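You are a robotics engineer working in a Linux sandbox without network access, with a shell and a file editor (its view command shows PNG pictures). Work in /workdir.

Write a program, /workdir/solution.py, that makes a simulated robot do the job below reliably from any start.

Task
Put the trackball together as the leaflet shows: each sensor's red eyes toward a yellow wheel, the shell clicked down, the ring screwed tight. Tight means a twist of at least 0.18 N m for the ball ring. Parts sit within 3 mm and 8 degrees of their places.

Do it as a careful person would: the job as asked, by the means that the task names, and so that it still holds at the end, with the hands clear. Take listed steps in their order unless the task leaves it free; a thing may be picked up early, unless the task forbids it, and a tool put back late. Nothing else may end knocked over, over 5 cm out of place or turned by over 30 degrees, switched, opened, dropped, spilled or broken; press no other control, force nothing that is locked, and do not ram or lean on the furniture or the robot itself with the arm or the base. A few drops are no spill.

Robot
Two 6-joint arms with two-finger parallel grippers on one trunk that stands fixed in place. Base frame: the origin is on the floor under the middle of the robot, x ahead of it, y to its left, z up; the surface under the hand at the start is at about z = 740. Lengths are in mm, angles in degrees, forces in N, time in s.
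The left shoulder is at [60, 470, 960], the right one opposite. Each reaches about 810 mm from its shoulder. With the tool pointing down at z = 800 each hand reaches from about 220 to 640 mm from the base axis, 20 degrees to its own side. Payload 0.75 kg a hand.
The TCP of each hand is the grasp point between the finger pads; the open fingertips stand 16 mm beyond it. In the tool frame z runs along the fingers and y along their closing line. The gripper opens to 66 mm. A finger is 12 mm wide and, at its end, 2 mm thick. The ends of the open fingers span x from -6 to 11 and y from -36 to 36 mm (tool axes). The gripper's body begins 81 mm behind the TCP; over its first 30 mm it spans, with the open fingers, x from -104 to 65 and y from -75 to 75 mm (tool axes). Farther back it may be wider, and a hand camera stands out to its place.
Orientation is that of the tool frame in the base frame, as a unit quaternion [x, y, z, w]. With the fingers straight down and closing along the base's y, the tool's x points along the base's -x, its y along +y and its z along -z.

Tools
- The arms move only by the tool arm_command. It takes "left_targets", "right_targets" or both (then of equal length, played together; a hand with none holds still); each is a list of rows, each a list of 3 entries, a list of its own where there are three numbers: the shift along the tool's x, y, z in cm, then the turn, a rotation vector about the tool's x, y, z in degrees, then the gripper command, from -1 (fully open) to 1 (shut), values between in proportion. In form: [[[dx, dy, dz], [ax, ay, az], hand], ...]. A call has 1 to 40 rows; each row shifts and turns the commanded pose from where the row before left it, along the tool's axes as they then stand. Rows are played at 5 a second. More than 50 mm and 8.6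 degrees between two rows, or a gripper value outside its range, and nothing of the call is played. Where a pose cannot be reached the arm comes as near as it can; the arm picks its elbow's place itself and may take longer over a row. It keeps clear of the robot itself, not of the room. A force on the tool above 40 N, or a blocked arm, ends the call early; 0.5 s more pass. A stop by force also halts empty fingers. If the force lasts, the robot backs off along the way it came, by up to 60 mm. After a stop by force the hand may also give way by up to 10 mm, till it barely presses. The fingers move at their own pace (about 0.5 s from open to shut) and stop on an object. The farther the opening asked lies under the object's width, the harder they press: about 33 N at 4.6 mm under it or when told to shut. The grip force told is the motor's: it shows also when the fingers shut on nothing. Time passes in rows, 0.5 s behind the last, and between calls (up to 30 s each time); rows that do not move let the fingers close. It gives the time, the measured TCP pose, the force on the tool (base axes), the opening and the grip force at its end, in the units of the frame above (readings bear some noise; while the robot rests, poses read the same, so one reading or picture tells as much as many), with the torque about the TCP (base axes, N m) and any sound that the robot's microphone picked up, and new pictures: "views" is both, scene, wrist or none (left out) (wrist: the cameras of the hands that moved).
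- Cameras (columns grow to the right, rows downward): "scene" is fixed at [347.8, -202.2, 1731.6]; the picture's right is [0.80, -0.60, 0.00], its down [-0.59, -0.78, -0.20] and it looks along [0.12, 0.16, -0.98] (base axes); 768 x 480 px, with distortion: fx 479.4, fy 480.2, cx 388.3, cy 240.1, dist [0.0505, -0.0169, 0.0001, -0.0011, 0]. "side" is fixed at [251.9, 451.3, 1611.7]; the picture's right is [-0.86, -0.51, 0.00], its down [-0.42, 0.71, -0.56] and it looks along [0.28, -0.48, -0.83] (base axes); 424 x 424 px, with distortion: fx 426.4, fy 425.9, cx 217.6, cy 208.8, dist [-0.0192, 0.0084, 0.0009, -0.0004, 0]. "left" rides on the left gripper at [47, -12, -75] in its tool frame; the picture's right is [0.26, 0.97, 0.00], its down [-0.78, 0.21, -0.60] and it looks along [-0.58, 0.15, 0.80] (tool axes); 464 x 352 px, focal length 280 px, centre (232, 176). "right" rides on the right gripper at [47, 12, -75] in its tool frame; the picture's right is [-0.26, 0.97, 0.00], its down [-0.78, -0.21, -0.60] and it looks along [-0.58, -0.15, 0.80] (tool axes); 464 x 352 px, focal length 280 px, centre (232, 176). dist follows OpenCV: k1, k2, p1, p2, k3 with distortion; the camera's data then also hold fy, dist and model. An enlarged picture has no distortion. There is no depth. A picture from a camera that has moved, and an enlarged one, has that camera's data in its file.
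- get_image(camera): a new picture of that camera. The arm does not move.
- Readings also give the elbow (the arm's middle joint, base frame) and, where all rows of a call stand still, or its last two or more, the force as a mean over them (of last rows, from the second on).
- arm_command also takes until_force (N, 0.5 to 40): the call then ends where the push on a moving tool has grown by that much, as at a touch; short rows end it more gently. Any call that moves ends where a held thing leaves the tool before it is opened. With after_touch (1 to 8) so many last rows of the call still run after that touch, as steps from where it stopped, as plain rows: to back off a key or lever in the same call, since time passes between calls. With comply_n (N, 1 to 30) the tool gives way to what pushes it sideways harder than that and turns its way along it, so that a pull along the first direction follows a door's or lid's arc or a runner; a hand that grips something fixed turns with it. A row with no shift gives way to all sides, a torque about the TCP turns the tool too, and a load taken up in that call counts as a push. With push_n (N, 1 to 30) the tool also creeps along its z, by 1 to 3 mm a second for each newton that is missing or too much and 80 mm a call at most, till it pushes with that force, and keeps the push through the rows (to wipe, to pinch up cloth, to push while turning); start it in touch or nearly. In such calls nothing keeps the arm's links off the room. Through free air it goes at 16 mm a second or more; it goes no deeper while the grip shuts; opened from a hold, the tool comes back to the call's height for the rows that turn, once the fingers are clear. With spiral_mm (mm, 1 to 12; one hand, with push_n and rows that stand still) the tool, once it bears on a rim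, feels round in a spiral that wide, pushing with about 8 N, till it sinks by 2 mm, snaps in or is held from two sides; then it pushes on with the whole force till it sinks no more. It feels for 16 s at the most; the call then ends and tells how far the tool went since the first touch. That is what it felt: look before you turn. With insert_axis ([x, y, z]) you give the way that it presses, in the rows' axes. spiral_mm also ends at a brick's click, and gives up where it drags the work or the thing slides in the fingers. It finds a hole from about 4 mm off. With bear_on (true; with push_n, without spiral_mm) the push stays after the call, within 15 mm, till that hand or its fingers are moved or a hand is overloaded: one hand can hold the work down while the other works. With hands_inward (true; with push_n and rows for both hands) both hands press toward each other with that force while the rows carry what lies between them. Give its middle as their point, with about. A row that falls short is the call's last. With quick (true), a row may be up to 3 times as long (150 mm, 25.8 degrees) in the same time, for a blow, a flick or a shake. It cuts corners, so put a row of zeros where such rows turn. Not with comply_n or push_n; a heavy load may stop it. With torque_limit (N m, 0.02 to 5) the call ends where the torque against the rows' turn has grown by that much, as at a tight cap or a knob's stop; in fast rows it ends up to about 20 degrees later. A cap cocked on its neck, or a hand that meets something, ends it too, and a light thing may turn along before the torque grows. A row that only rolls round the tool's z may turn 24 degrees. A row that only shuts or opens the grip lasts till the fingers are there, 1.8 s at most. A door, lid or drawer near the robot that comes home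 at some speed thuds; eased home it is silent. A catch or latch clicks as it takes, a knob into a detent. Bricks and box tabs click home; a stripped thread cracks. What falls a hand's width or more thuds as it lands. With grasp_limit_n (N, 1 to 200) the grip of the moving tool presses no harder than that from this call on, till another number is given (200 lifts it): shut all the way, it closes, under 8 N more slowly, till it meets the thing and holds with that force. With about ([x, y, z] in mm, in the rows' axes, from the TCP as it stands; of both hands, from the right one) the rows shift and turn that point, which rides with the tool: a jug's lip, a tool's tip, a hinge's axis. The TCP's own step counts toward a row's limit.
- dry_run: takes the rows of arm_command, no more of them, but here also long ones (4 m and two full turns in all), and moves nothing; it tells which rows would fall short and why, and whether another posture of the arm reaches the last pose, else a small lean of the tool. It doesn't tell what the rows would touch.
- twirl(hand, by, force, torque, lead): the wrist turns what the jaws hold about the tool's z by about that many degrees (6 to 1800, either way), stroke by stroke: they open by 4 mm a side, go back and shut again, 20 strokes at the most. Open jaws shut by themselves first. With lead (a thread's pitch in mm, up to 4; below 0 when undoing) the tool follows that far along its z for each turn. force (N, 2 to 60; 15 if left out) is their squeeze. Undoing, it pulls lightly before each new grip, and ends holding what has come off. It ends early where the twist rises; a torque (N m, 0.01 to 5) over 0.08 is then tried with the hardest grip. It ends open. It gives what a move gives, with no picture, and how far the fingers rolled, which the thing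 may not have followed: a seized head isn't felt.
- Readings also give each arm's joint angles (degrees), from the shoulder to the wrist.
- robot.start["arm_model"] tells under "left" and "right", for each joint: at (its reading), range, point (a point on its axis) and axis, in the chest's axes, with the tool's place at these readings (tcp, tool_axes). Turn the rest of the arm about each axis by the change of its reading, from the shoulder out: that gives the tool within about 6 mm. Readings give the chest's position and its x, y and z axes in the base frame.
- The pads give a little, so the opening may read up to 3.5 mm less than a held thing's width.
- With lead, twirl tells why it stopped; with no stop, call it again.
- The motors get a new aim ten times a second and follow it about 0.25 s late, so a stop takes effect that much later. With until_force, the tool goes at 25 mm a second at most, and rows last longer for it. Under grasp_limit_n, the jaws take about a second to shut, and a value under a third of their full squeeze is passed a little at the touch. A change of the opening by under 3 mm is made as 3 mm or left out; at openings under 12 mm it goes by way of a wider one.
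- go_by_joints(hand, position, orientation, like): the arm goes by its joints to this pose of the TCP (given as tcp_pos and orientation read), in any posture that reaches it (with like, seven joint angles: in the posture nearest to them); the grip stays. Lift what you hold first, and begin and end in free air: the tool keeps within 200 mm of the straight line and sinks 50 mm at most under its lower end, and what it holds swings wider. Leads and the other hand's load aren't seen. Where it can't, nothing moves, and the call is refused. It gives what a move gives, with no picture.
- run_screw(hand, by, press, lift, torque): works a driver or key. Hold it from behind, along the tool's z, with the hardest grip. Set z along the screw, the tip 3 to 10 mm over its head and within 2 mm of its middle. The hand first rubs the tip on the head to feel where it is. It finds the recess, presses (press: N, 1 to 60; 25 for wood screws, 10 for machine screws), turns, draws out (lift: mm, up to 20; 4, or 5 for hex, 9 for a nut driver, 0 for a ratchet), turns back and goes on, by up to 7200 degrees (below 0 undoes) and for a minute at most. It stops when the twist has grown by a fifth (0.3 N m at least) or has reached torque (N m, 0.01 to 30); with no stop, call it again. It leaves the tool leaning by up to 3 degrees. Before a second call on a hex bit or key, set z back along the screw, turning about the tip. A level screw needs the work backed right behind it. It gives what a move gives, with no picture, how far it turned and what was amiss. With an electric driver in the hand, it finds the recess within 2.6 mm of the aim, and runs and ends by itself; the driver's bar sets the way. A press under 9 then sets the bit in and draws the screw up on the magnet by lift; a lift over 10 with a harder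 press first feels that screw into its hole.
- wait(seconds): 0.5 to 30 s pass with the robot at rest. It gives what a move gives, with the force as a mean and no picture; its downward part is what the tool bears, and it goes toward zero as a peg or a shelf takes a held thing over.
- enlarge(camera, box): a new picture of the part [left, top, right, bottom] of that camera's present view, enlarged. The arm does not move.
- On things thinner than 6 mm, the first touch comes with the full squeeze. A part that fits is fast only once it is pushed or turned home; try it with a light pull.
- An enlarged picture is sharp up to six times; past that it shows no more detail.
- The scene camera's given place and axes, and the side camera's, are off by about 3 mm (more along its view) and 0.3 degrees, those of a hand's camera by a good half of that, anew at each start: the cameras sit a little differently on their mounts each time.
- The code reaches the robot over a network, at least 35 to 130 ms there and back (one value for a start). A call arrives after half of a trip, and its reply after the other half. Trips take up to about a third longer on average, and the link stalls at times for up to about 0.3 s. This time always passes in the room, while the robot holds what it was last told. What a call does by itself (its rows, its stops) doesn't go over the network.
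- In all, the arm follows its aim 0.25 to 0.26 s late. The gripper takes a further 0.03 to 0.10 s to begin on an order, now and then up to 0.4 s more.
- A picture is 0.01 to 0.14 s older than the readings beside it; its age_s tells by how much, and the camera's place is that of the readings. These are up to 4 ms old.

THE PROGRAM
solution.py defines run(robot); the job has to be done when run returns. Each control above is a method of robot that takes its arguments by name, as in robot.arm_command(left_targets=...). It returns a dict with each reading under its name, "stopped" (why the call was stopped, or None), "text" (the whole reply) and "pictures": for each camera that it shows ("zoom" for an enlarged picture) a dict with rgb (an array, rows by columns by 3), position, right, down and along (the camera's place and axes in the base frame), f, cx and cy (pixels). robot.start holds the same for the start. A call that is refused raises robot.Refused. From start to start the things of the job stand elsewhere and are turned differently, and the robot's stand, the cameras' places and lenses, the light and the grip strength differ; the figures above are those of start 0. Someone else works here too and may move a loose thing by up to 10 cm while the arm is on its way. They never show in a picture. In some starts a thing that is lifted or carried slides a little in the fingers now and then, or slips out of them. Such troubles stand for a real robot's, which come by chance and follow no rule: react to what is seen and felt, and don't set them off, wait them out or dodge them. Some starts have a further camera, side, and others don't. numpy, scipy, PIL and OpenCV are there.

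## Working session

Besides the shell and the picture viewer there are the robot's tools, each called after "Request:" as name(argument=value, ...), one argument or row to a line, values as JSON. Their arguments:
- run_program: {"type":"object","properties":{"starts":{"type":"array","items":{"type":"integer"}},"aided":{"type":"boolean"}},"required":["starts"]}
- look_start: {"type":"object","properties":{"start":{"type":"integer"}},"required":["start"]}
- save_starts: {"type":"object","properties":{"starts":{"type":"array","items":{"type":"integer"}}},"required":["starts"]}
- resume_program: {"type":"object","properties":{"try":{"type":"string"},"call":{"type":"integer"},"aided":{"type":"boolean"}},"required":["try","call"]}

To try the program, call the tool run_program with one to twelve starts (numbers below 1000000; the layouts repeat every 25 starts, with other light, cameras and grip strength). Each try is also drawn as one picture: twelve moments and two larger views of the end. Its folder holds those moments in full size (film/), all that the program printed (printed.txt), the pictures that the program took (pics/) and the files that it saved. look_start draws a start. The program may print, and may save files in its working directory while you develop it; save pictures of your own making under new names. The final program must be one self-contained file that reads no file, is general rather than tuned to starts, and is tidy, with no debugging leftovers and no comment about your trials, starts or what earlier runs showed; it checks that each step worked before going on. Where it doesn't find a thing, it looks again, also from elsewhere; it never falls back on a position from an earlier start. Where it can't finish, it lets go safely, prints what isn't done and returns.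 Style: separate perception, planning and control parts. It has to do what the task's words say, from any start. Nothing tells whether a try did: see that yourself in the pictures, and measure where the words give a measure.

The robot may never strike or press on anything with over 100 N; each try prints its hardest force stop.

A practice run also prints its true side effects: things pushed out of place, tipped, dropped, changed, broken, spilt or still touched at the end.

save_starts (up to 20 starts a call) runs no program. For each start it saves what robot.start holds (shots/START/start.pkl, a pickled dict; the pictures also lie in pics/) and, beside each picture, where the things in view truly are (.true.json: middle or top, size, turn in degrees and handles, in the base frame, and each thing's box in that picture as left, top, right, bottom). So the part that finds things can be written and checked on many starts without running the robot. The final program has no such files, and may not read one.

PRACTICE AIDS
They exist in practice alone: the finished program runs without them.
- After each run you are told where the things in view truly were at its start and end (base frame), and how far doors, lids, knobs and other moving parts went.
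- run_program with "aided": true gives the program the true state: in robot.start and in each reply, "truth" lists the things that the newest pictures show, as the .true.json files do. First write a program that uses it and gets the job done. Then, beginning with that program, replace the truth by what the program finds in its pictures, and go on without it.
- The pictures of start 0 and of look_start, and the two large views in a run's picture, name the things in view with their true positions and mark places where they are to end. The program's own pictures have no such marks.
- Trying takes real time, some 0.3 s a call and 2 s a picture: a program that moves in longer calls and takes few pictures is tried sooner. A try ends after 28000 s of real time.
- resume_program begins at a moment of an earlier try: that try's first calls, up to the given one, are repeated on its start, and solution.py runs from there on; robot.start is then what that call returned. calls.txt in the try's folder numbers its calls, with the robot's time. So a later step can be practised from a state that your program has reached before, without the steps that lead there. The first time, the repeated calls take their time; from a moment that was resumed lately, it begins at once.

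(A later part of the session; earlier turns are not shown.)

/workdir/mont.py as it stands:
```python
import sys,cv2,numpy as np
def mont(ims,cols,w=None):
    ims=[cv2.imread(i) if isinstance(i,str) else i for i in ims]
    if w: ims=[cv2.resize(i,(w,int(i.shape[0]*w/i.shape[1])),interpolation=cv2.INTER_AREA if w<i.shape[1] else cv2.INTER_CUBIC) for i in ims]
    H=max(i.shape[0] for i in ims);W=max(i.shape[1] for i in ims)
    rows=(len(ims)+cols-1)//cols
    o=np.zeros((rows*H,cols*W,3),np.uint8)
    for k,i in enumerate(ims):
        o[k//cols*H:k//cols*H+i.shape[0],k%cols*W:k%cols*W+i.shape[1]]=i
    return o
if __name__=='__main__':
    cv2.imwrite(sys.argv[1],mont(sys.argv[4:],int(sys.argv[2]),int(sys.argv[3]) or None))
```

View /workdir/runs/051_start200/film.png

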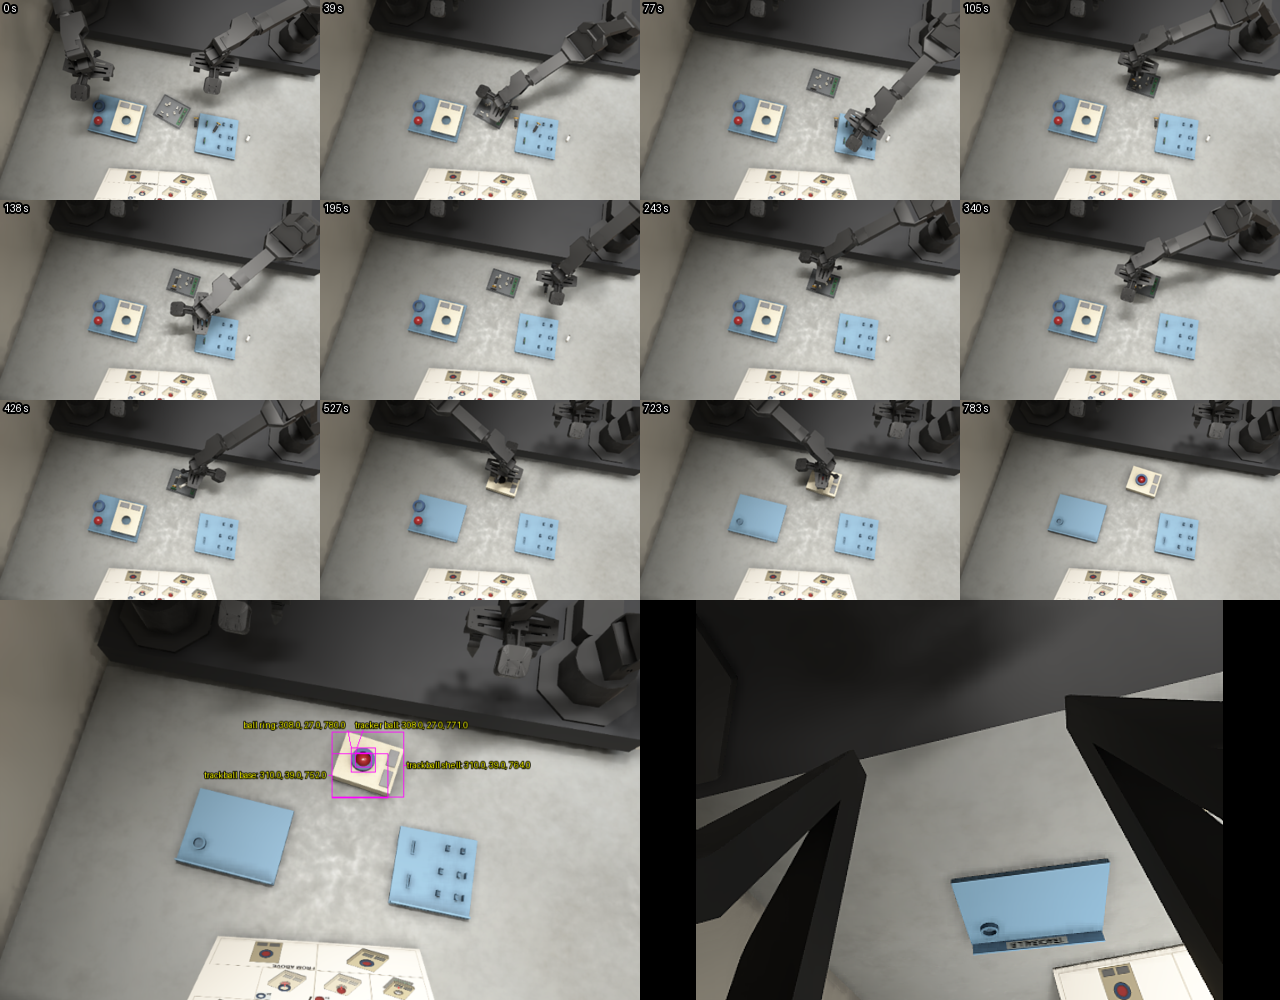

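```bash
cd /workdir; cp solution.py solution_051_final.py; ls runs/051_start200 runs/051_start200/film; ls runs/051_start200/pics | wc -l; ls runs/051_start200/pics | tr '\n' ' ' | cut -c1-3000
```

```text
runs/051_start200:
calls.txt
film
film.png
pics
printed.txt
solution.py

runs/051_start200/film:
00_0s.png
01_39s.png
02_77s.png
03_105s.png
04_138s.png
05_195s.png
06_243s.png
07_340s.png
08_426s.png
09_527s.png
10_723s.png
11_783s.png
212
000_left.json 000_left.png 000_right.json 000_right.png 000_scene.json 000_scene.png 000_side.json 000_side.png 002_left.json 002_left.png 004_left.json 004_left.png 008_right.json 008_right.png 010_right.json 010_right.png 012_zoom.json 012_zoom.png 013_zoom.json 013_zoom.png 014_zoom.json 014_zoom.png 015_zoom.json 015_zoom.png 016_zoom.json 016_zoom.png 017_zoom.json 017_zoom.png 018_zoom.json 018_zoom.png 019_zoom.json 019_zoom.png 020_zoom.json 020_zoom.png 024_zoom.json 024_zoom.png 027_zoom.json 027_zoom.png 051_zoom.json 051_zoom.png 057_zoom.json 057_zoom.png 058_zoom.json 058_zoom.png 060_zoom.json 060_zoom.png 070_zoom.json 070_zoom.png 076_zoom.json 076_zoom.png 078_zoom.json 078_zoom.png 079_zoom.json 079_zoom.png 093_zoom.json 093_zoom.png 094_zoom.json 094_zoom.png 099_zoom.json 099_zoom.png 100_zoom.json 100_zoom.png 103_zoom.json 103_zoom.png 111_zoom.json 111_zoom.png 132_zoom.json 132_zoom.png 134_zoom.json 134_zoom.png 142_zoom.json 142_zoom.png 147_zoom.json 147_zoom.png 149_zoom.json 149_zoom.png 150_zoom.json 150_zoom.png 165_zoom.json 165_zoom.png 166_zoom.json 166_zoom.png 170_zoom.json 170_zoom.png 172_zoom.json 172_zoom.png 185_zoom.json 185_zoom.png 189_zoom.json 189_zoom.png 191_zoom.json 191_zoom.png 192_zoom.json 192_zoom.png 204_zoom.json 204_zoom.png 205_zoom.json 205_zoom.png 210_zoom.json 210_zoom.png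 211_zoom.json 211_zoom.png 213_zoom.json 213_zoom.png 223_zoom.json 223_zoom.png 228_zoom.json 228_zoom.png 230_zoom.json 230_zoom.png 231_zoom.json 231_zoom.png 245_zoom.json 245_zoom.png 249_zoom.json 249_zoom.png 250_zoom.json 250_zoom.png 255_zoom.json 255_zoom.png 256_zoom.json 256_zoom.png 258_zoom.json 258_zoom.png 270_zoom.json 270_zoom.png 274_zoom.json 274_zoom.png 276_zoom.json 276_zoom.png 277_zoom.json 277_zoom.png 286_zoom.json 286_zoom.png 290_zoom.json 290_zoom.png 291_zoom.json 291_zoom.png 295_zoom.json 295_zoom.png 296_zoom.json 296_zoom.png 297_zoom.json 297_zoom.png 298_zoom.json 298_zoom.png 299_zoom.json 299_zoom.png 300_zoom.json 300_zoom.png 306_zoom.json 306_zoom.png 308_zoom.json 308_zoom.png 314_zoom.json 314_zoom.png 316_zoom.json 316_zoom.png 324_zoom.json 324_zoom.png 331_zoom.json 331_zoom.png 348_zoom.json 348_zoom.png 353_zoom.json 353_zoom.png 354_zoom.json 354_zoom.png 356_zoom.json 356_zoom.png 365_zoom.json 365_zoom.png 369_zoom.json 369_zoom.png 371_zoom.json 371_zoom.png 372_zoom.json 372_zoom.png 383_zoom.json 383_zoom.png 384_zoom.json 384_zoom.png 389_zoom.json 389_zoom.png 390_zoom.json 390_zoom.png 392_zoom.json 392_zoom.png 402_zoom.json 402_zoom.png 406_zoom.json 406_zoom.png 408_zoom.json 408_zoom.png 409_zoom.json 409_zoom.png 423_zoom.json 423_zoom.png 424_zoom.json 424_zoom.png 428_zoom.json 428_zoom.png 429_zoom.json 429_zoom.png 478_zoom.json 478_zoom.png 479_zoom.json 479_zoom.png 518_zoom.json 518_zoom.png 519_zoom.json 519_zoom.png 
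```

```bash
cd /workdir; python mont.py v/fin1.png 3 464 runs/051_start200/pics/{295,296,297,298,299,300}_zoom.png; grep -n "" runs/051_start200/calls.txt | sed -n 285,305p | cut -c1-150
```

```text
285:285 500.2 s arm_command
286:286 508.9 s arm_command
287:287 513.9 s arm_command
288:288 515.6 s arm_command
289:289 517.4 s arm_command
290:290 517.5 s enlarge
291:291 519.5 s arm_command
292:292 521.3 s arm_command
293:293 523.2 s arm_command
294:294 525.0 s arm_command
295:295 527.0 s arm_command
296:296 528.6 s arm_command
297:297 530.2 s arm_command
298:298 531.7 s arm_command
299:299 533.0 s arm_command
300:300 534.2 s arm_command
301:301 535.4 s arm_command
302:302 536.6 s arm_command
303:303 537.7 s arm_command
304:304 538.9 s arm_command
305:305 541.7 s arm_command
```

View /workdir/v/fin1.png

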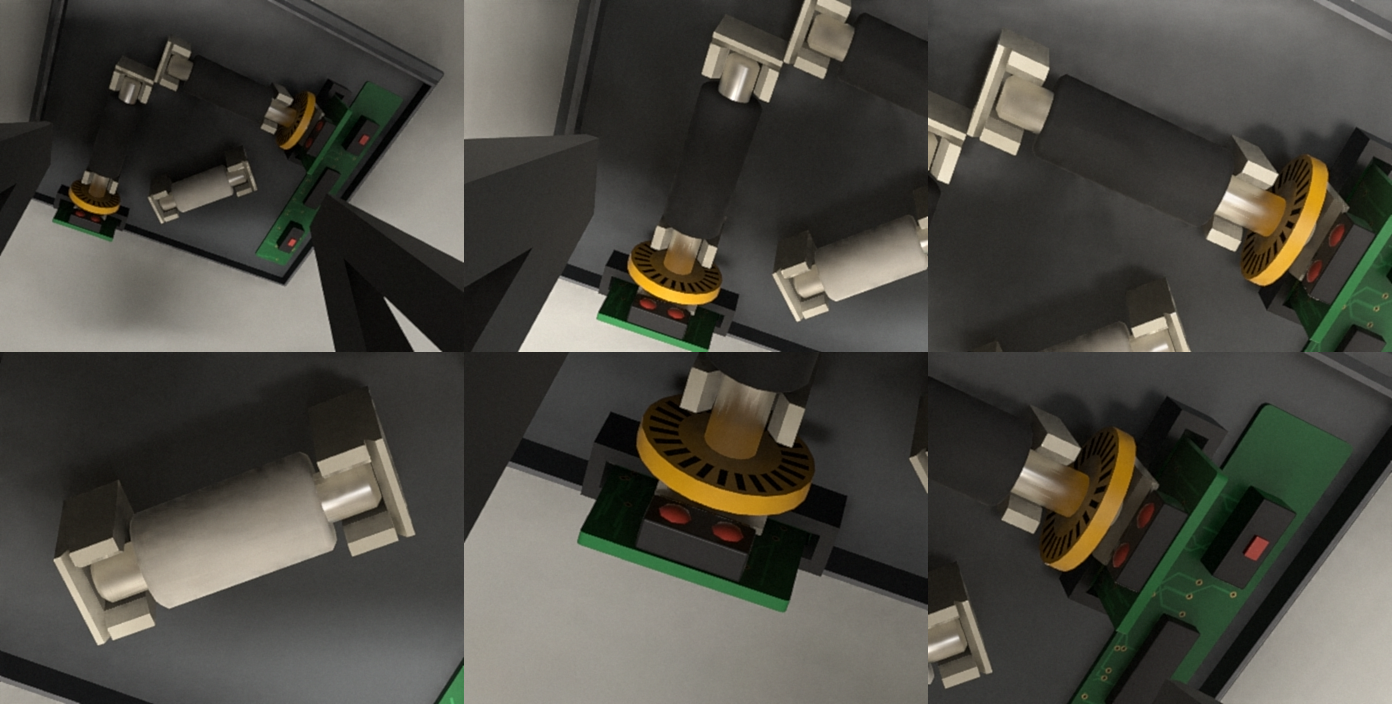

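Request:
run_program(
  starts=[212,213,214,215,216,217,218,219,220,221,222,223],
)

```text
start 212: the program ran to its end; ended at 781 s after 468 calls; force stops 0; side effects: none; picture: runs/052_start212/film.png
truly, at the start (base frame, mm): trackball base middle [549.0, 41.0, 752.0], turned 14.0 degrees; encoder roller middle [540.0, 384.0, 748.0], turned -62.0 degrees; sensor board middle [552.0, 168.0, 762.0], turned -90.0 degrees; encoder roller middle [404.0, 250.0, 748.0], turned -51.0 degrees; sensor board middle [478.0, 168.0, 762.0], turned -90.0 degrees; idler roller middle [421.0, 189.0, 749.0], turned 163.0 degrees; tracker ball middle [572.0, -304.0, 769.0], turned 119.0 degrees; trackball shell middle [499.0, -139.0, 766.0], turned 175.0 degrees; ball ring middle [431.0, -313.0, 751.0], turned -108.0 degrees; shell holder middle [520.0, -200.0, 754.0], turned -90.0 degrees; roller holder middle [520.0, 220.0, 754.0], turned -90.0 degrees
truly, at the end (base frame, mm): trackball base middle [302.0, 14.0, 752.0], turned 17.0 degrees; encoder roller middle [279.0, 44.0, 760.0], turned 17.0 degrees; sensor board middle [332.0, -9.0, 760.0], turned 107.0 degrees; encoder roller middle [324.0, 20.0, 760.0], turned 107.0 degrees; sensor board middle [251.0, 35.0, 760.0], turned 17.0 degrees; idler roller middle [288.0, 6.0, 760.0], turned 152.0 degrees; tracker ball middle [299.0, 26.0, 771.0], turned 104.0 degrees; trackball shell middle [302.0, 14.0, 764.0], turned 17.0 degrees; ball ring middle [299.0, 26.0, 780.0], turned 70.0 degrees
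The trackball is assembled.

start 213: the program ran to its end; ended at 790 s after 488 calls; force stops 0; side effects: none; picture: runs/052_start213/film.png
truly, at the start (base frame, mm): trackball base middle [579.0, -27.0, 752.0], turned -25.0 degrees; encoder roller middle [586.0, 163.0, 758.0], turned -78.0 degrees; sensor board middle [552.0, 118.0, 762.0], turned -90.0 degrees; encoder roller middle [518.0, 208.0, 763.0], turned -90.0 degrees; sensor board middle [478.0, 118.0, 762.0], turned -90.0 degrees; idler roller middle [406.0, 183.0, 746.0], turned 77.0 degrees; tracker ball middle [567.0, -332.0, 773.0], turned -102.0 degrees; trackball shell middle [550.0, -208.0, 766.0], turned -102.0 degrees; ball ring middle [440.0, -323.0, 752.0], turned -89.0 degrees; shell holder middle [547.0, -254.0, 754.0], turned -102.0 degrees; roller holder middle [520.0, 170.0, 754.0], turned -90.0 degrees
truly, at the end (base frame, mm): trackball base middle [293.0, 18.0, 752.0], turned -31.0 degrees; encoder roller middle [312.0, 6.0, 760.0], turned 59.0 degrees; sensor board middle [296.0, -20.0, 760.0], turned 59.0 degrees; encoder roller middle [300.0, 54.0, 760.0], turned -31.0 degrees; sensor board middle [273.0, 69.0, 760.0], turned -31.0 degrees; idler roller middle [278.0, 23.0, 760.0], turned -76.0 degrees; tracker ball middle [299.0, 28.0, 771.0], turned -106.0 degrees; trackball shell middle [293.0, 18.0, 764.0], turned -31.0 degrees; ball ring middle [299.0, 28.0, 780.0], turned 100.0 degrees
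Setback: the right arm was stopped in row 6 (right hand): the held thing left the tool; the commanded pose is now the measured one.
The trackball is assembled.

start 214: the program ran to its end; ended at 685 s after 439 calls; force stops 0; side effects: none; picture: runs/052_start214/film.png
truly, at the start (base frame, mm): trackball base middle [517.0, 21.0, 752.0], turned -95.0 degrees; encoder roller middle [565.0, 258.0, 763.0], turned -90.0 degrees; sensor board middle [552.0, 168.0, 762.0], turned -90.0 degrees; encoder roller middle [518.0, 258.0, 763.0], turned -90.0 degrees; sensor board middle [478.0, 168.0, 762.0], turned -90.0 degrees; idler roller middle [439.0, 164.0, 756.0], turned -75.0 degrees; tracker ball middle [552.0, -238.0, 769.0], turned 64.0 degrees; trackball shell middle [463.0, -169.0, 766.0], turned 107.0 degrees; ball ring middle [439.0, -291.0, 752.0], turned 127.0 degrees; shell holder middle [527.0, -200.0, 754.0], turned -89.0 degrees; roller holder middle [520.0, 220.0, 754.0], turned -90.0 degrees
truly, at the end (base frame, mm): trackball base middle [279.0, 28.0, 752.0], turned -88.0 degrees; encoder roller middle [279.0, 6.0, 760.0], turned 2.0 degrees; sensor board middle [249.0, 5.0, 760.0], turned 2.0 degrees; encoder roller middle [313.0, 43.0, 760.0], turned -88.0 degrees; sensor board middle [312.0, 73.0, 760.0], turned -88.0 degrees; idler roller middle [275.0, 44.0, 760.0], turned -133.0 degrees; tracker ball middle [291.0, 29.0, 771.0], turned 67.0 degrees; trackball shell middle [279.0, 28.0, 764.0], turned -88.0 degrees; ball ring middle [291.0, 29.0, 780.0], turned -34.0 degrees
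Setback: the base is not where it was.
The trackball is assembled.

start 215: the program ran to its end; ended at 711 s after 452 calls; force stops 0; side effects: none; picture: runs/052_start215/film.png
truly, at the start (base frame, mm): trackball base middle [473.0, 29.0, 752.0], turned 142.0 degrees; encoder roller middle [560.0, 363.0, 748.0], turned -25.0 degrees; sensor board middle [576.0, 165.0, 762.0], turned -91.0 degrees; encoder roller middle [412.0, 233.0, 748.0], turned 67.0 degrees; sensor board middle [502.0, 166.0, 762.0], turned -91.0 degrees; idler roller middle [514.0, 253.0, 756.0], turned -37.0 degrees; tracker ball middle [606.0, -318.0, 769.0], turned -55.0 degrees; trackball shell middle [485.0, -163.0, 766.0], turned -14.0 degrees; ball ring middle [483.0, -295.0, 754.0], turned -13.0 degrees; roller holder middle [545.0, 218.0, 754.0], turned -91.0 degrees; shell holder middle [564.0, -207.0, 754.0], turned -91.0 degrees; trackball leaflet middle [782.0, -24.0, 873.0], turned -93.0 degrees
truly, at the end (base frame, mm): trackball base middle [307.0, 38.0, 752.0], turned 140.0 degrees; encoder roller middle [290.0, 53.0, 760.0], turned -130.0 degrees; sensor board middle [309.0, 76.0, 760.0], turned -130.0 degrees; encoder roller middle [294.0, 4.0, 760.0], turned 140.0 degrees; sensor board middle [317.0, -16.0, 760.0], turned 140.0 degrees; idler roller middle [321.0, 30.0, 760.0], turned -85.0 degrees; tracker ball middle [299.0, 29.0, 771.0], turned -67.0 degrees; trackball shell middle [306.0, 38.0, 764.0], turned 140.0 degrees; ball ring middle [299.0, 29.0, 780.0], turned 168.0 degrees
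The trackball is assembled.

start 216: the program ran to its end; ended at 656 s after 439 calls; force stops 0; side effects: none; picture: runs/052_start216/film.png
truly, at the start (base frame, mm): trackball base middle [540.0, 40.0, 752.0], turned -104.0 degrees; encoder roller middle [522.0, 202.0, 758.0], turned -4.0 degrees; sensor board middle [540.0, 166.0, 762.0], turned -91.0 degrees; encoder roller middle [499.0, 363.0, 748.0], turned -25.0 degrees; sensor board middle [466.0, 167.0, 762.0], turned -91.0 degrees; idler roller middle [431.0, 282.0, 756.0], turned -57.0 degrees; tracker ball middle [556.0, -278.0, 773.0], turned -97.0 degrees; trackball shell middle [470.0, -129.0, 764.0], turned -55.0 degrees; ball ring middle [443.0, -288.0, 753.0], turned -48.0 degrees; shell holder middle [529.0, -202.0, 754.0], turned -97.0 degrees; folded orange t-shirt middle [534.0, 896.0, 769.0], turned -89.0 degrees; folded orange t-shirt middle [539.0, 902.0, 750.0], turned -91.0 degrees
truly, at the end (base frame, mm): trackball base middle [281.0, 32.0, 752.0], turned -103.0 degrees; encoder roller middle [276.0, 10.0, 760.0], turned -13.0 degrees; sensor board middle [246.0, 17.0, 760.0], turned -13.0 degrees; encoder roller middle [318.0, 37.0, 760.0], turned -103.0 degrees; sensor board middle [324.0, 66.0, 760.0], turned -103.0 degrees; idler roller middle [281.0, 48.0, 760.0], turned 32.0 degrees; tracker ball middle [293.0, 29.0, 771.0], turned -109.0 degrees; trackball shell middle [281.0, 32.0, 764.0], turned -103.0 degrees; ball ring middle [293.0, 29.0, 780.0], turned 145.0 degrees
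The trackball is assembled.

start 217: the program ran to its end; ended at 784 s after 486 calls; force stops 0; side effects: none; picture: runs/052_start217/film.png
truly, at the start (base frame, mm): trackball base middle [514.0, 32.0, 752.0], turned 139.0 degrees; encoder roller middle [565.0, 279.0, 748.0], turned 97.0 degrees; sensor board middle [502.0, 168.0, 762.0], turned -90.0 degrees; encoder roller middle [360.0, 182.0, 748.0], turned 69.0 degrees; sensor board middle [428.0, 168.0, 762.0], turned -90.0 degrees; idler roller middle [395.0, 243.0, 756.0], turned 52.0 degrees; tracker ball middle [500.0, -317.0, 769.0], turned 9.0 degrees; trackball shell middle [399.0, -148.0, 765.0], turned 164.0 degrees; ball ring middle [415.0, -272.0, 755.0], turned 86.0 degrees; shell holder middle [462.0, -207.0, 754.0], turned -94.0 degrees; roller holder middle [470.0, 220.0, 754.0], turned -90.0 degrees; trackball leaflet middle [715.0, -4.0, 873.0], turned -90.0 degrees
truly, at the end (base frame, mm): trackball base middle [303.0, 29.0, 752.0], turned 137.0 degrees; encoder roller middle [286.0, 44.0, 760.0], turned -133.0 degrees; sensor board middle [311.0, -25.0, 760.0], turned 137.0 degrees; encoder roller middle [289.0, -5.0, 760.0], turned 137.0 degrees; sensor board middle [308.0, 66.0, 760.0], turned -133.0 degrees; idler roller middle [317.0, 21.0, 760.0], turned 92.0 degrees; tracker ball middle [294.0, 20.0, 771.0], turned 0.0 degrees; trackball shell middle [303.0, 29.0, 764.0], turned 137.0 degrees; ball ring middle [294.0, 20.0, 780.0], turned -87.0 degrees; shell holder middle [462.0, -207.0, 754.0], turned -94.0 degrees; roller holder middle [474.0, 218.0, 754.0], turned -90.0 degrees
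The trackball is assembled.

start 218: the program ran to its end; ended at 715 s after 466 calls; force stops 0; side effects: none; picture: runs/052_start218/film.png
truly, at the start (base frame, mm): trackball base middle [534.0, 30.0, 752.0], turned -91.0 degrees; encoder roller middle [427.0, 199.0, 758.0], turned -175.0 degrees; sensor board middle [537.0, 168.0, 762.0], turned -83.0 degrees; encoder roller middle [607.0, 140.0, 748.0], turned 102.0 degrees; sensor board middle [463.0, 159.0, 762.0], turned -83.0 degrees; idler roller middle [440.0, 247.0, 763.0], turned -83.0 degrees; tracker ball middle [531.0, -259.0, 769.0], turned -101.0 degrees; trackball shell middle [477.0, -141.0, 766.0], turned 65.0 degrees; ball ring middle [455.0, -286.0, 755.0], turned 72.0 degrees; roller holder middle [498.0, 216.0, 754.0], turned -83.0 degrees; shell holder middle [518.0, -189.0, 754.0], turned -77.0 degrees; trackball leaflet middle [802.0, 139.0, 873.0], turned -90.0 degrees
truly, at the end (base frame, mm): trackball base middle [306.0, 26.0, 752.0], turned -76.0 degrees; encoder roller middle [336.0, 47.0, 760.0], turned -76.0 degrees; sensor board middle [328.0, 76.0, 760.0], turned -76.0 degrees; encoder roller middle [310.0, 4.0, 760.0], turned 14.0 degrees; sensor board middle [281.0, -3.0, 760.0], turned 14.0 degrees; idler roller middle [299.0, 41.0, 760.0], turned -121.0 degrees; tracker ball middle [318.0, 29.0, 771.0], turned -116.0 degrees; trackball shell middle [306.0, 26.0, 764.0], turned -76.0 degrees; ball ring middle [318.0, 29.0, 780.0], turned -122.0 degrees; roller holder middle [498.0, 218.0, 754.0], turned -82.0 degrees
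Setback: the base is not where it was.
The trackball is assembled.

start 219: the program ran to its end; ended at 2770 s after 1399 calls; force stops 0; side effects: none; picture: runs/052_start219/film.png
truly, at the start (base frame, mm): trackball base middle [569.0, -24.0, 752.0], turned 103.0 degrees; encoder roller middle [453.0, 281.0, 748.0], turned -5.0 degrees; sensor board middle [573.0, 120.0, 762.0], turned -80.0 degrees; encoder roller middle [505.0, 143.0, 758.0], turned -161.0 degrees; sensor board middle [500.0, 107.0, 762.0], turned -80.0 degrees; idler roller middle [534.0, 56.0, 746.0], turned -27.0 degrees; tracker ball middle [566.0, -293.0, 769.0], turned 5.0 degrees; trackball shell middle [494.0, -179.0, 766.0], turned 76.0 degrees; ball ring middle [465.0, -348.0, 755.0], turned -138.0 degrees; shell holder middle [520.0, -250.0, 754.0], turned -90.0 degrees; roller holder middle [532.0, 166.0, 754.0], turned -80.0 degrees
truly, at the end (base frame, mm): trackball base middle [324.0, 36.0, 752.0], turned 100.0 degrees; encoder roller middle [320.0, 57.0, 760.0], turned -170.0 degrees; sensor board middle [237.0, 60.0, 741.0], turned 180.0 degrees; encoder roller middle [292.0, 17.0, 760.0], turned 100.0 degrees; sensor board middle [298.0, -13.0, 760.0], turned 100.0 degrees; idler roller middle [330.0, 20.0, 760.0], turned 55.0 degrees; tracker ball middle [566.0, -293.0, 769.0], turned 5.0 degrees; trackball shell middle [494.0, -179.0, 766.0], turned 76.0 degrees; ball ring middle [465.0, -348.0, 755.0], turned -138.0 degrees
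Setback: the left hand does not come to rest at its place.
Setback: the left hand does not come to rest at its place.
Setback: the left hand does not come to rest at its place.
Setback: the left arm was stopped in row 14 (left hand): the held thing left the tool; the commanded pose is now the measured one.
Setback: the sensor is not where it was.
Setback: the sensor is not where it was.
Setback: the sensor is not where it was.
Setback: the sensor is not where it was.
Setback: the sensor is not where it was.
Setback: the sensor is not where it was.
Setback: the sensor is not where it was.
Setback: the sensor is not where it was.
Setback: the sensor is not where it was.
Setback: the sensor is not where it was.
Setback: the sensor is not where it was.
Setback: the sensor is not where it was.
Setback: the sensor is not where it was.
Setback: the sensor is not where it was.
Setback: the sensor is not where it was.
Setback: the sensor is not where it was.
Setback: the sensor is not where it was.
Setback: the sensor is not where it was.
Setback: the sensor is not where it was.
Setback: the sensor is not where it was.
Setback: the sensor is not where it was.
Not done: the sensor is not fitted; the shell is not fitted; the ball is not fitted; the ring is not fitted; the ring is not tight.

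start 220: the program ran to its end; ended at 807 s after 480 calls; force stops 0; side effects: none; picture: runs/052_start220/film.png
truly, at the start (base frame, mm): trackball base middle [439.0, 23.0, 752.0], turned -171.0 degrees; encoder roller middle [469.0, 116.0, 748.0], turned -2.0 degrees; sensor board middle [577.0, 166.0, 762.0], turned -93.0 degrees; encoder roller middle [552.0, 396.0, 748.0], turned -52.0 degrees; sensor board middle [503.0, 170.0, 762.0], turned -93.0 degrees; idler roller middle [520.0, 234.0, 756.0], turned -75.0 degrees; tracker ball middle [544.0, -283.0, 773.0], turned -102.0 degrees; trackball shell middle [497.0, -147.0, 766.0], turned -15.0 degrees; ball ring middle [454.0, -308.0, 753.0], turned 167.0 degrees; roller holder middle [548.0, 220.0, 754.0], turned -93.0 degrees; shell holder middle [524.0, -205.0, 754.0], turned -102.0 degrees
truly, at the end (base frame, mm): trackball base middle [293.0, 42.0, 752.0], turned -168.0 degrees; encoder roller middle [312.0, 11.0, 760.0], turned -168.0 degrees; sensor board middle [265.0, 68.0, 760.0], turned -78.0 degrees; encoder roller middle [271.0, 38.0, 760.0], turned -78.0 degrees; sensor board middle [342.0, 17.0, 760.0], turned -168.0 degrees; idler roller middle [308.0, 49.0, 760.0], turned 147.0 degrees; tracker ball middle [295.0, 30.0, 771.0], turned -90.0 degrees; trackball shell middle [293.0, 42.0, 764.0], turned -168.0 degrees; ball ring middle [295.0, 30.0, 780.0], turned -3.0 degrees
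Setback: the ring is not where it was.
The trackball is assembled.

start 221: the program ran to its end; ended at 669 s after 429 calls; force stops 0; side effects: none; picture: runs/052_start221/film.png
truly, at the start (base frame, mm): trackball base middle [450.0, 36.0, 752.0], turned 56.0 degrees; encoder roller middle [565.0, 258.0, 763.0], turned -90.0 degrees; sensor board middle [552.0, 168.0, 762.0], turned -90.0 degrees; encoder roller middle [518.0, 258.0, 763.0], turned -90.0 degrees; sensor board middle [478.0, 168.0, 762.0], turned -90.0 degrees; idler roller middle [425.0, 165.0, 751.0], turned 168.0 degrees; tracker ball middle [561.0, -309.0, 769.0], turned -169.0 degrees; trackball shell middle [526.0, -160.0, 766.0], turned -89.0 degrees; ball ring middle [476.0, -309.0, 755.0], turned 42.0 degrees; shell holder middle [533.0, -205.0, 754.0], turned -89.0 degrees; roller holder middle [520.0, 220.0, 754.0], turned -90.0 degrees
truly, at the end (base frame, mm): trackball base middle [307.0, 16.0, 752.0], turned 57.0 degrees; encoder roller middle [270.0, 24.0, 760.0], turned 57.0 degrees; sensor board middle [344.0, 18.0, 760.0], turned 147.0 degrees; encoder roller middle [320.0, 34.0, 760.0], turned 147.0 degrees; sensor board middle [254.0, -1.0, 760.0], turned 57.0 degrees; idler roller middle [301.0, 1.0, 760.0], turned -168.0 degrees; tracker ball middle [296.0, 23.0, 771.0], turned -168.0 degrees; trackball shell middle [307.0, 16.0, 764.0], turned 57.0 degrees; ball ring middle [296.0, 23.0, 780.0], turned -142.0 degrees
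The trackball is assembled.

start 222: the program ran to its end; ended at 729 s after 434 calls; force stops 0; side effects: none; picture: runs/052_start222/film.png
truly, at the start (base frame, mm): trackball base middle [510.0, 41.0, 752.0], turned 119.0 degrees; encoder roller middle [515.0, 258.0, 763.0], turned -90.0 degrees; sensor board middle [502.0, 168.0, 762.0], turned -90.0 degrees; encoder roller middle [449.0, 280.0, 758.0], turned -78.0 degrees; sensor board middle [428.0, 168.0, 762.0], turned -90.0 degrees; idler roller middle [324.0, 292.0, 746.0], turned 93.0 degrees; tracker ball middle [475.0, -252.0, 769.0], turned -118.0 degrees; trackball shell middle [402.0, -130.0, 764.0], turned 166.0 degrees; ball ring middle [381.0, -289.0, 753.0], turned 116.0 degrees; roller holder middle [470.0, 220.0, 754.0], turned -90.0 degrees; shell holder middle [470.0, -200.0, 754.0], turned -90.0 degrees; trackball leaflet middle [725.0, 100.0, 873.0], turned -91.0 degrees
truly, at the end (base frame, mm): trackball base middle [301.0, 16.0, 752.0], turned 121.0 degrees; encoder roller middle [277.0, -12.0, 760.0], turned 121.0 degrees; sensor board middle [316.0, 51.0, 760.0], turned -149.0 degrees; encoder roller middle [290.0, 36.0, 760.0], turned -149.0 degrees; sensor board middle [293.0, -38.0, 760.0], turned 121.0 degrees; idler roller middle [311.0, 4.0, 760.0], turned 76.0 degrees; tracker ball middle [290.0, 10.0, 771.0], turned -113.0 degrees; trackball shell middle [301.0, 16.0, 764.0], turned 120.0 degrees; ball ring middle [290.0, 10.0, 780.0], turned -69.0 degrees; roller holder middle [469.0, 220.0, 754.0], turned -90.0 degrees; shell holder middle [470.0, -200.0, 754.0], turned -90.0 degrees
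The trackball is assembled.

start 223: the program ran to its end; ended at 701 s after 443 calls; force stops 0; side effects: none; picture: runs/052_start223/film.png
truly, at the start (base frame, mm): trackball base middle [455.0, 22.0, 752.0], turned -87.0 degrees; encoder roller middle [491.0, 255.0, 763.0], turned -92.0 degrees; sensor board middle [476.0, 165.0, 762.0], turned -92.0 degrees; encoder roller middle [444.0, 256.0, 763.0], turned -92.0 degrees; sensor board middle [402.0, 167.0, 762.0], turned -92.0 degrees; idler roller middle [416.0, 114.0, 746.0], turned 13.0 degrees; tracker ball middle [530.0, -250.0, 773.0], turned -82.0 degrees; trackball shell middle [402.0, -120.0, 764.0], turned -96.0 degrees; ball ring middle [400.0, -250.0, 753.0], turned -114.0 degrees; shell holder middle [485.0, -184.0, 754.0], turned -82.0 degrees; roller holder middle [446.0, 218.0, 754.0], turned -92.0 degrees
truly, at the end (base frame, mm): trackball base middle [279.0, 37.0, 752.0], turned -84.0 degrees; encoder roller middle [280.0, 14.0, 760.0], turned 6.0 degrees; sensor board middle [251.0, 12.0, 760.0], turned 6.0 degrees; encoder roller middle [312.0, 53.0, 760.0], turned -84.0 degrees; sensor board middle [309.0, 83.0, 760.0], turned -84.0 degrees; idler roller middle [274.0, 52.0, 760.0], turned 51.0 degrees; tracker ball middle [291.0, 38.0, 771.0], turned -76.0 degrees; trackball shell middle [279.0, 37.0, 764.0], turned -85.0 degrees; ball ring middle [291.0, 38.0, 780.0], turned 68.0 degrees; roller holder middle [446.0, 218.0, 754.0], turned -92.0 degrees; shell holder middle [485.0, -184.0, 754.0], turned -82.0 degrees
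The trackball is assembled.
```

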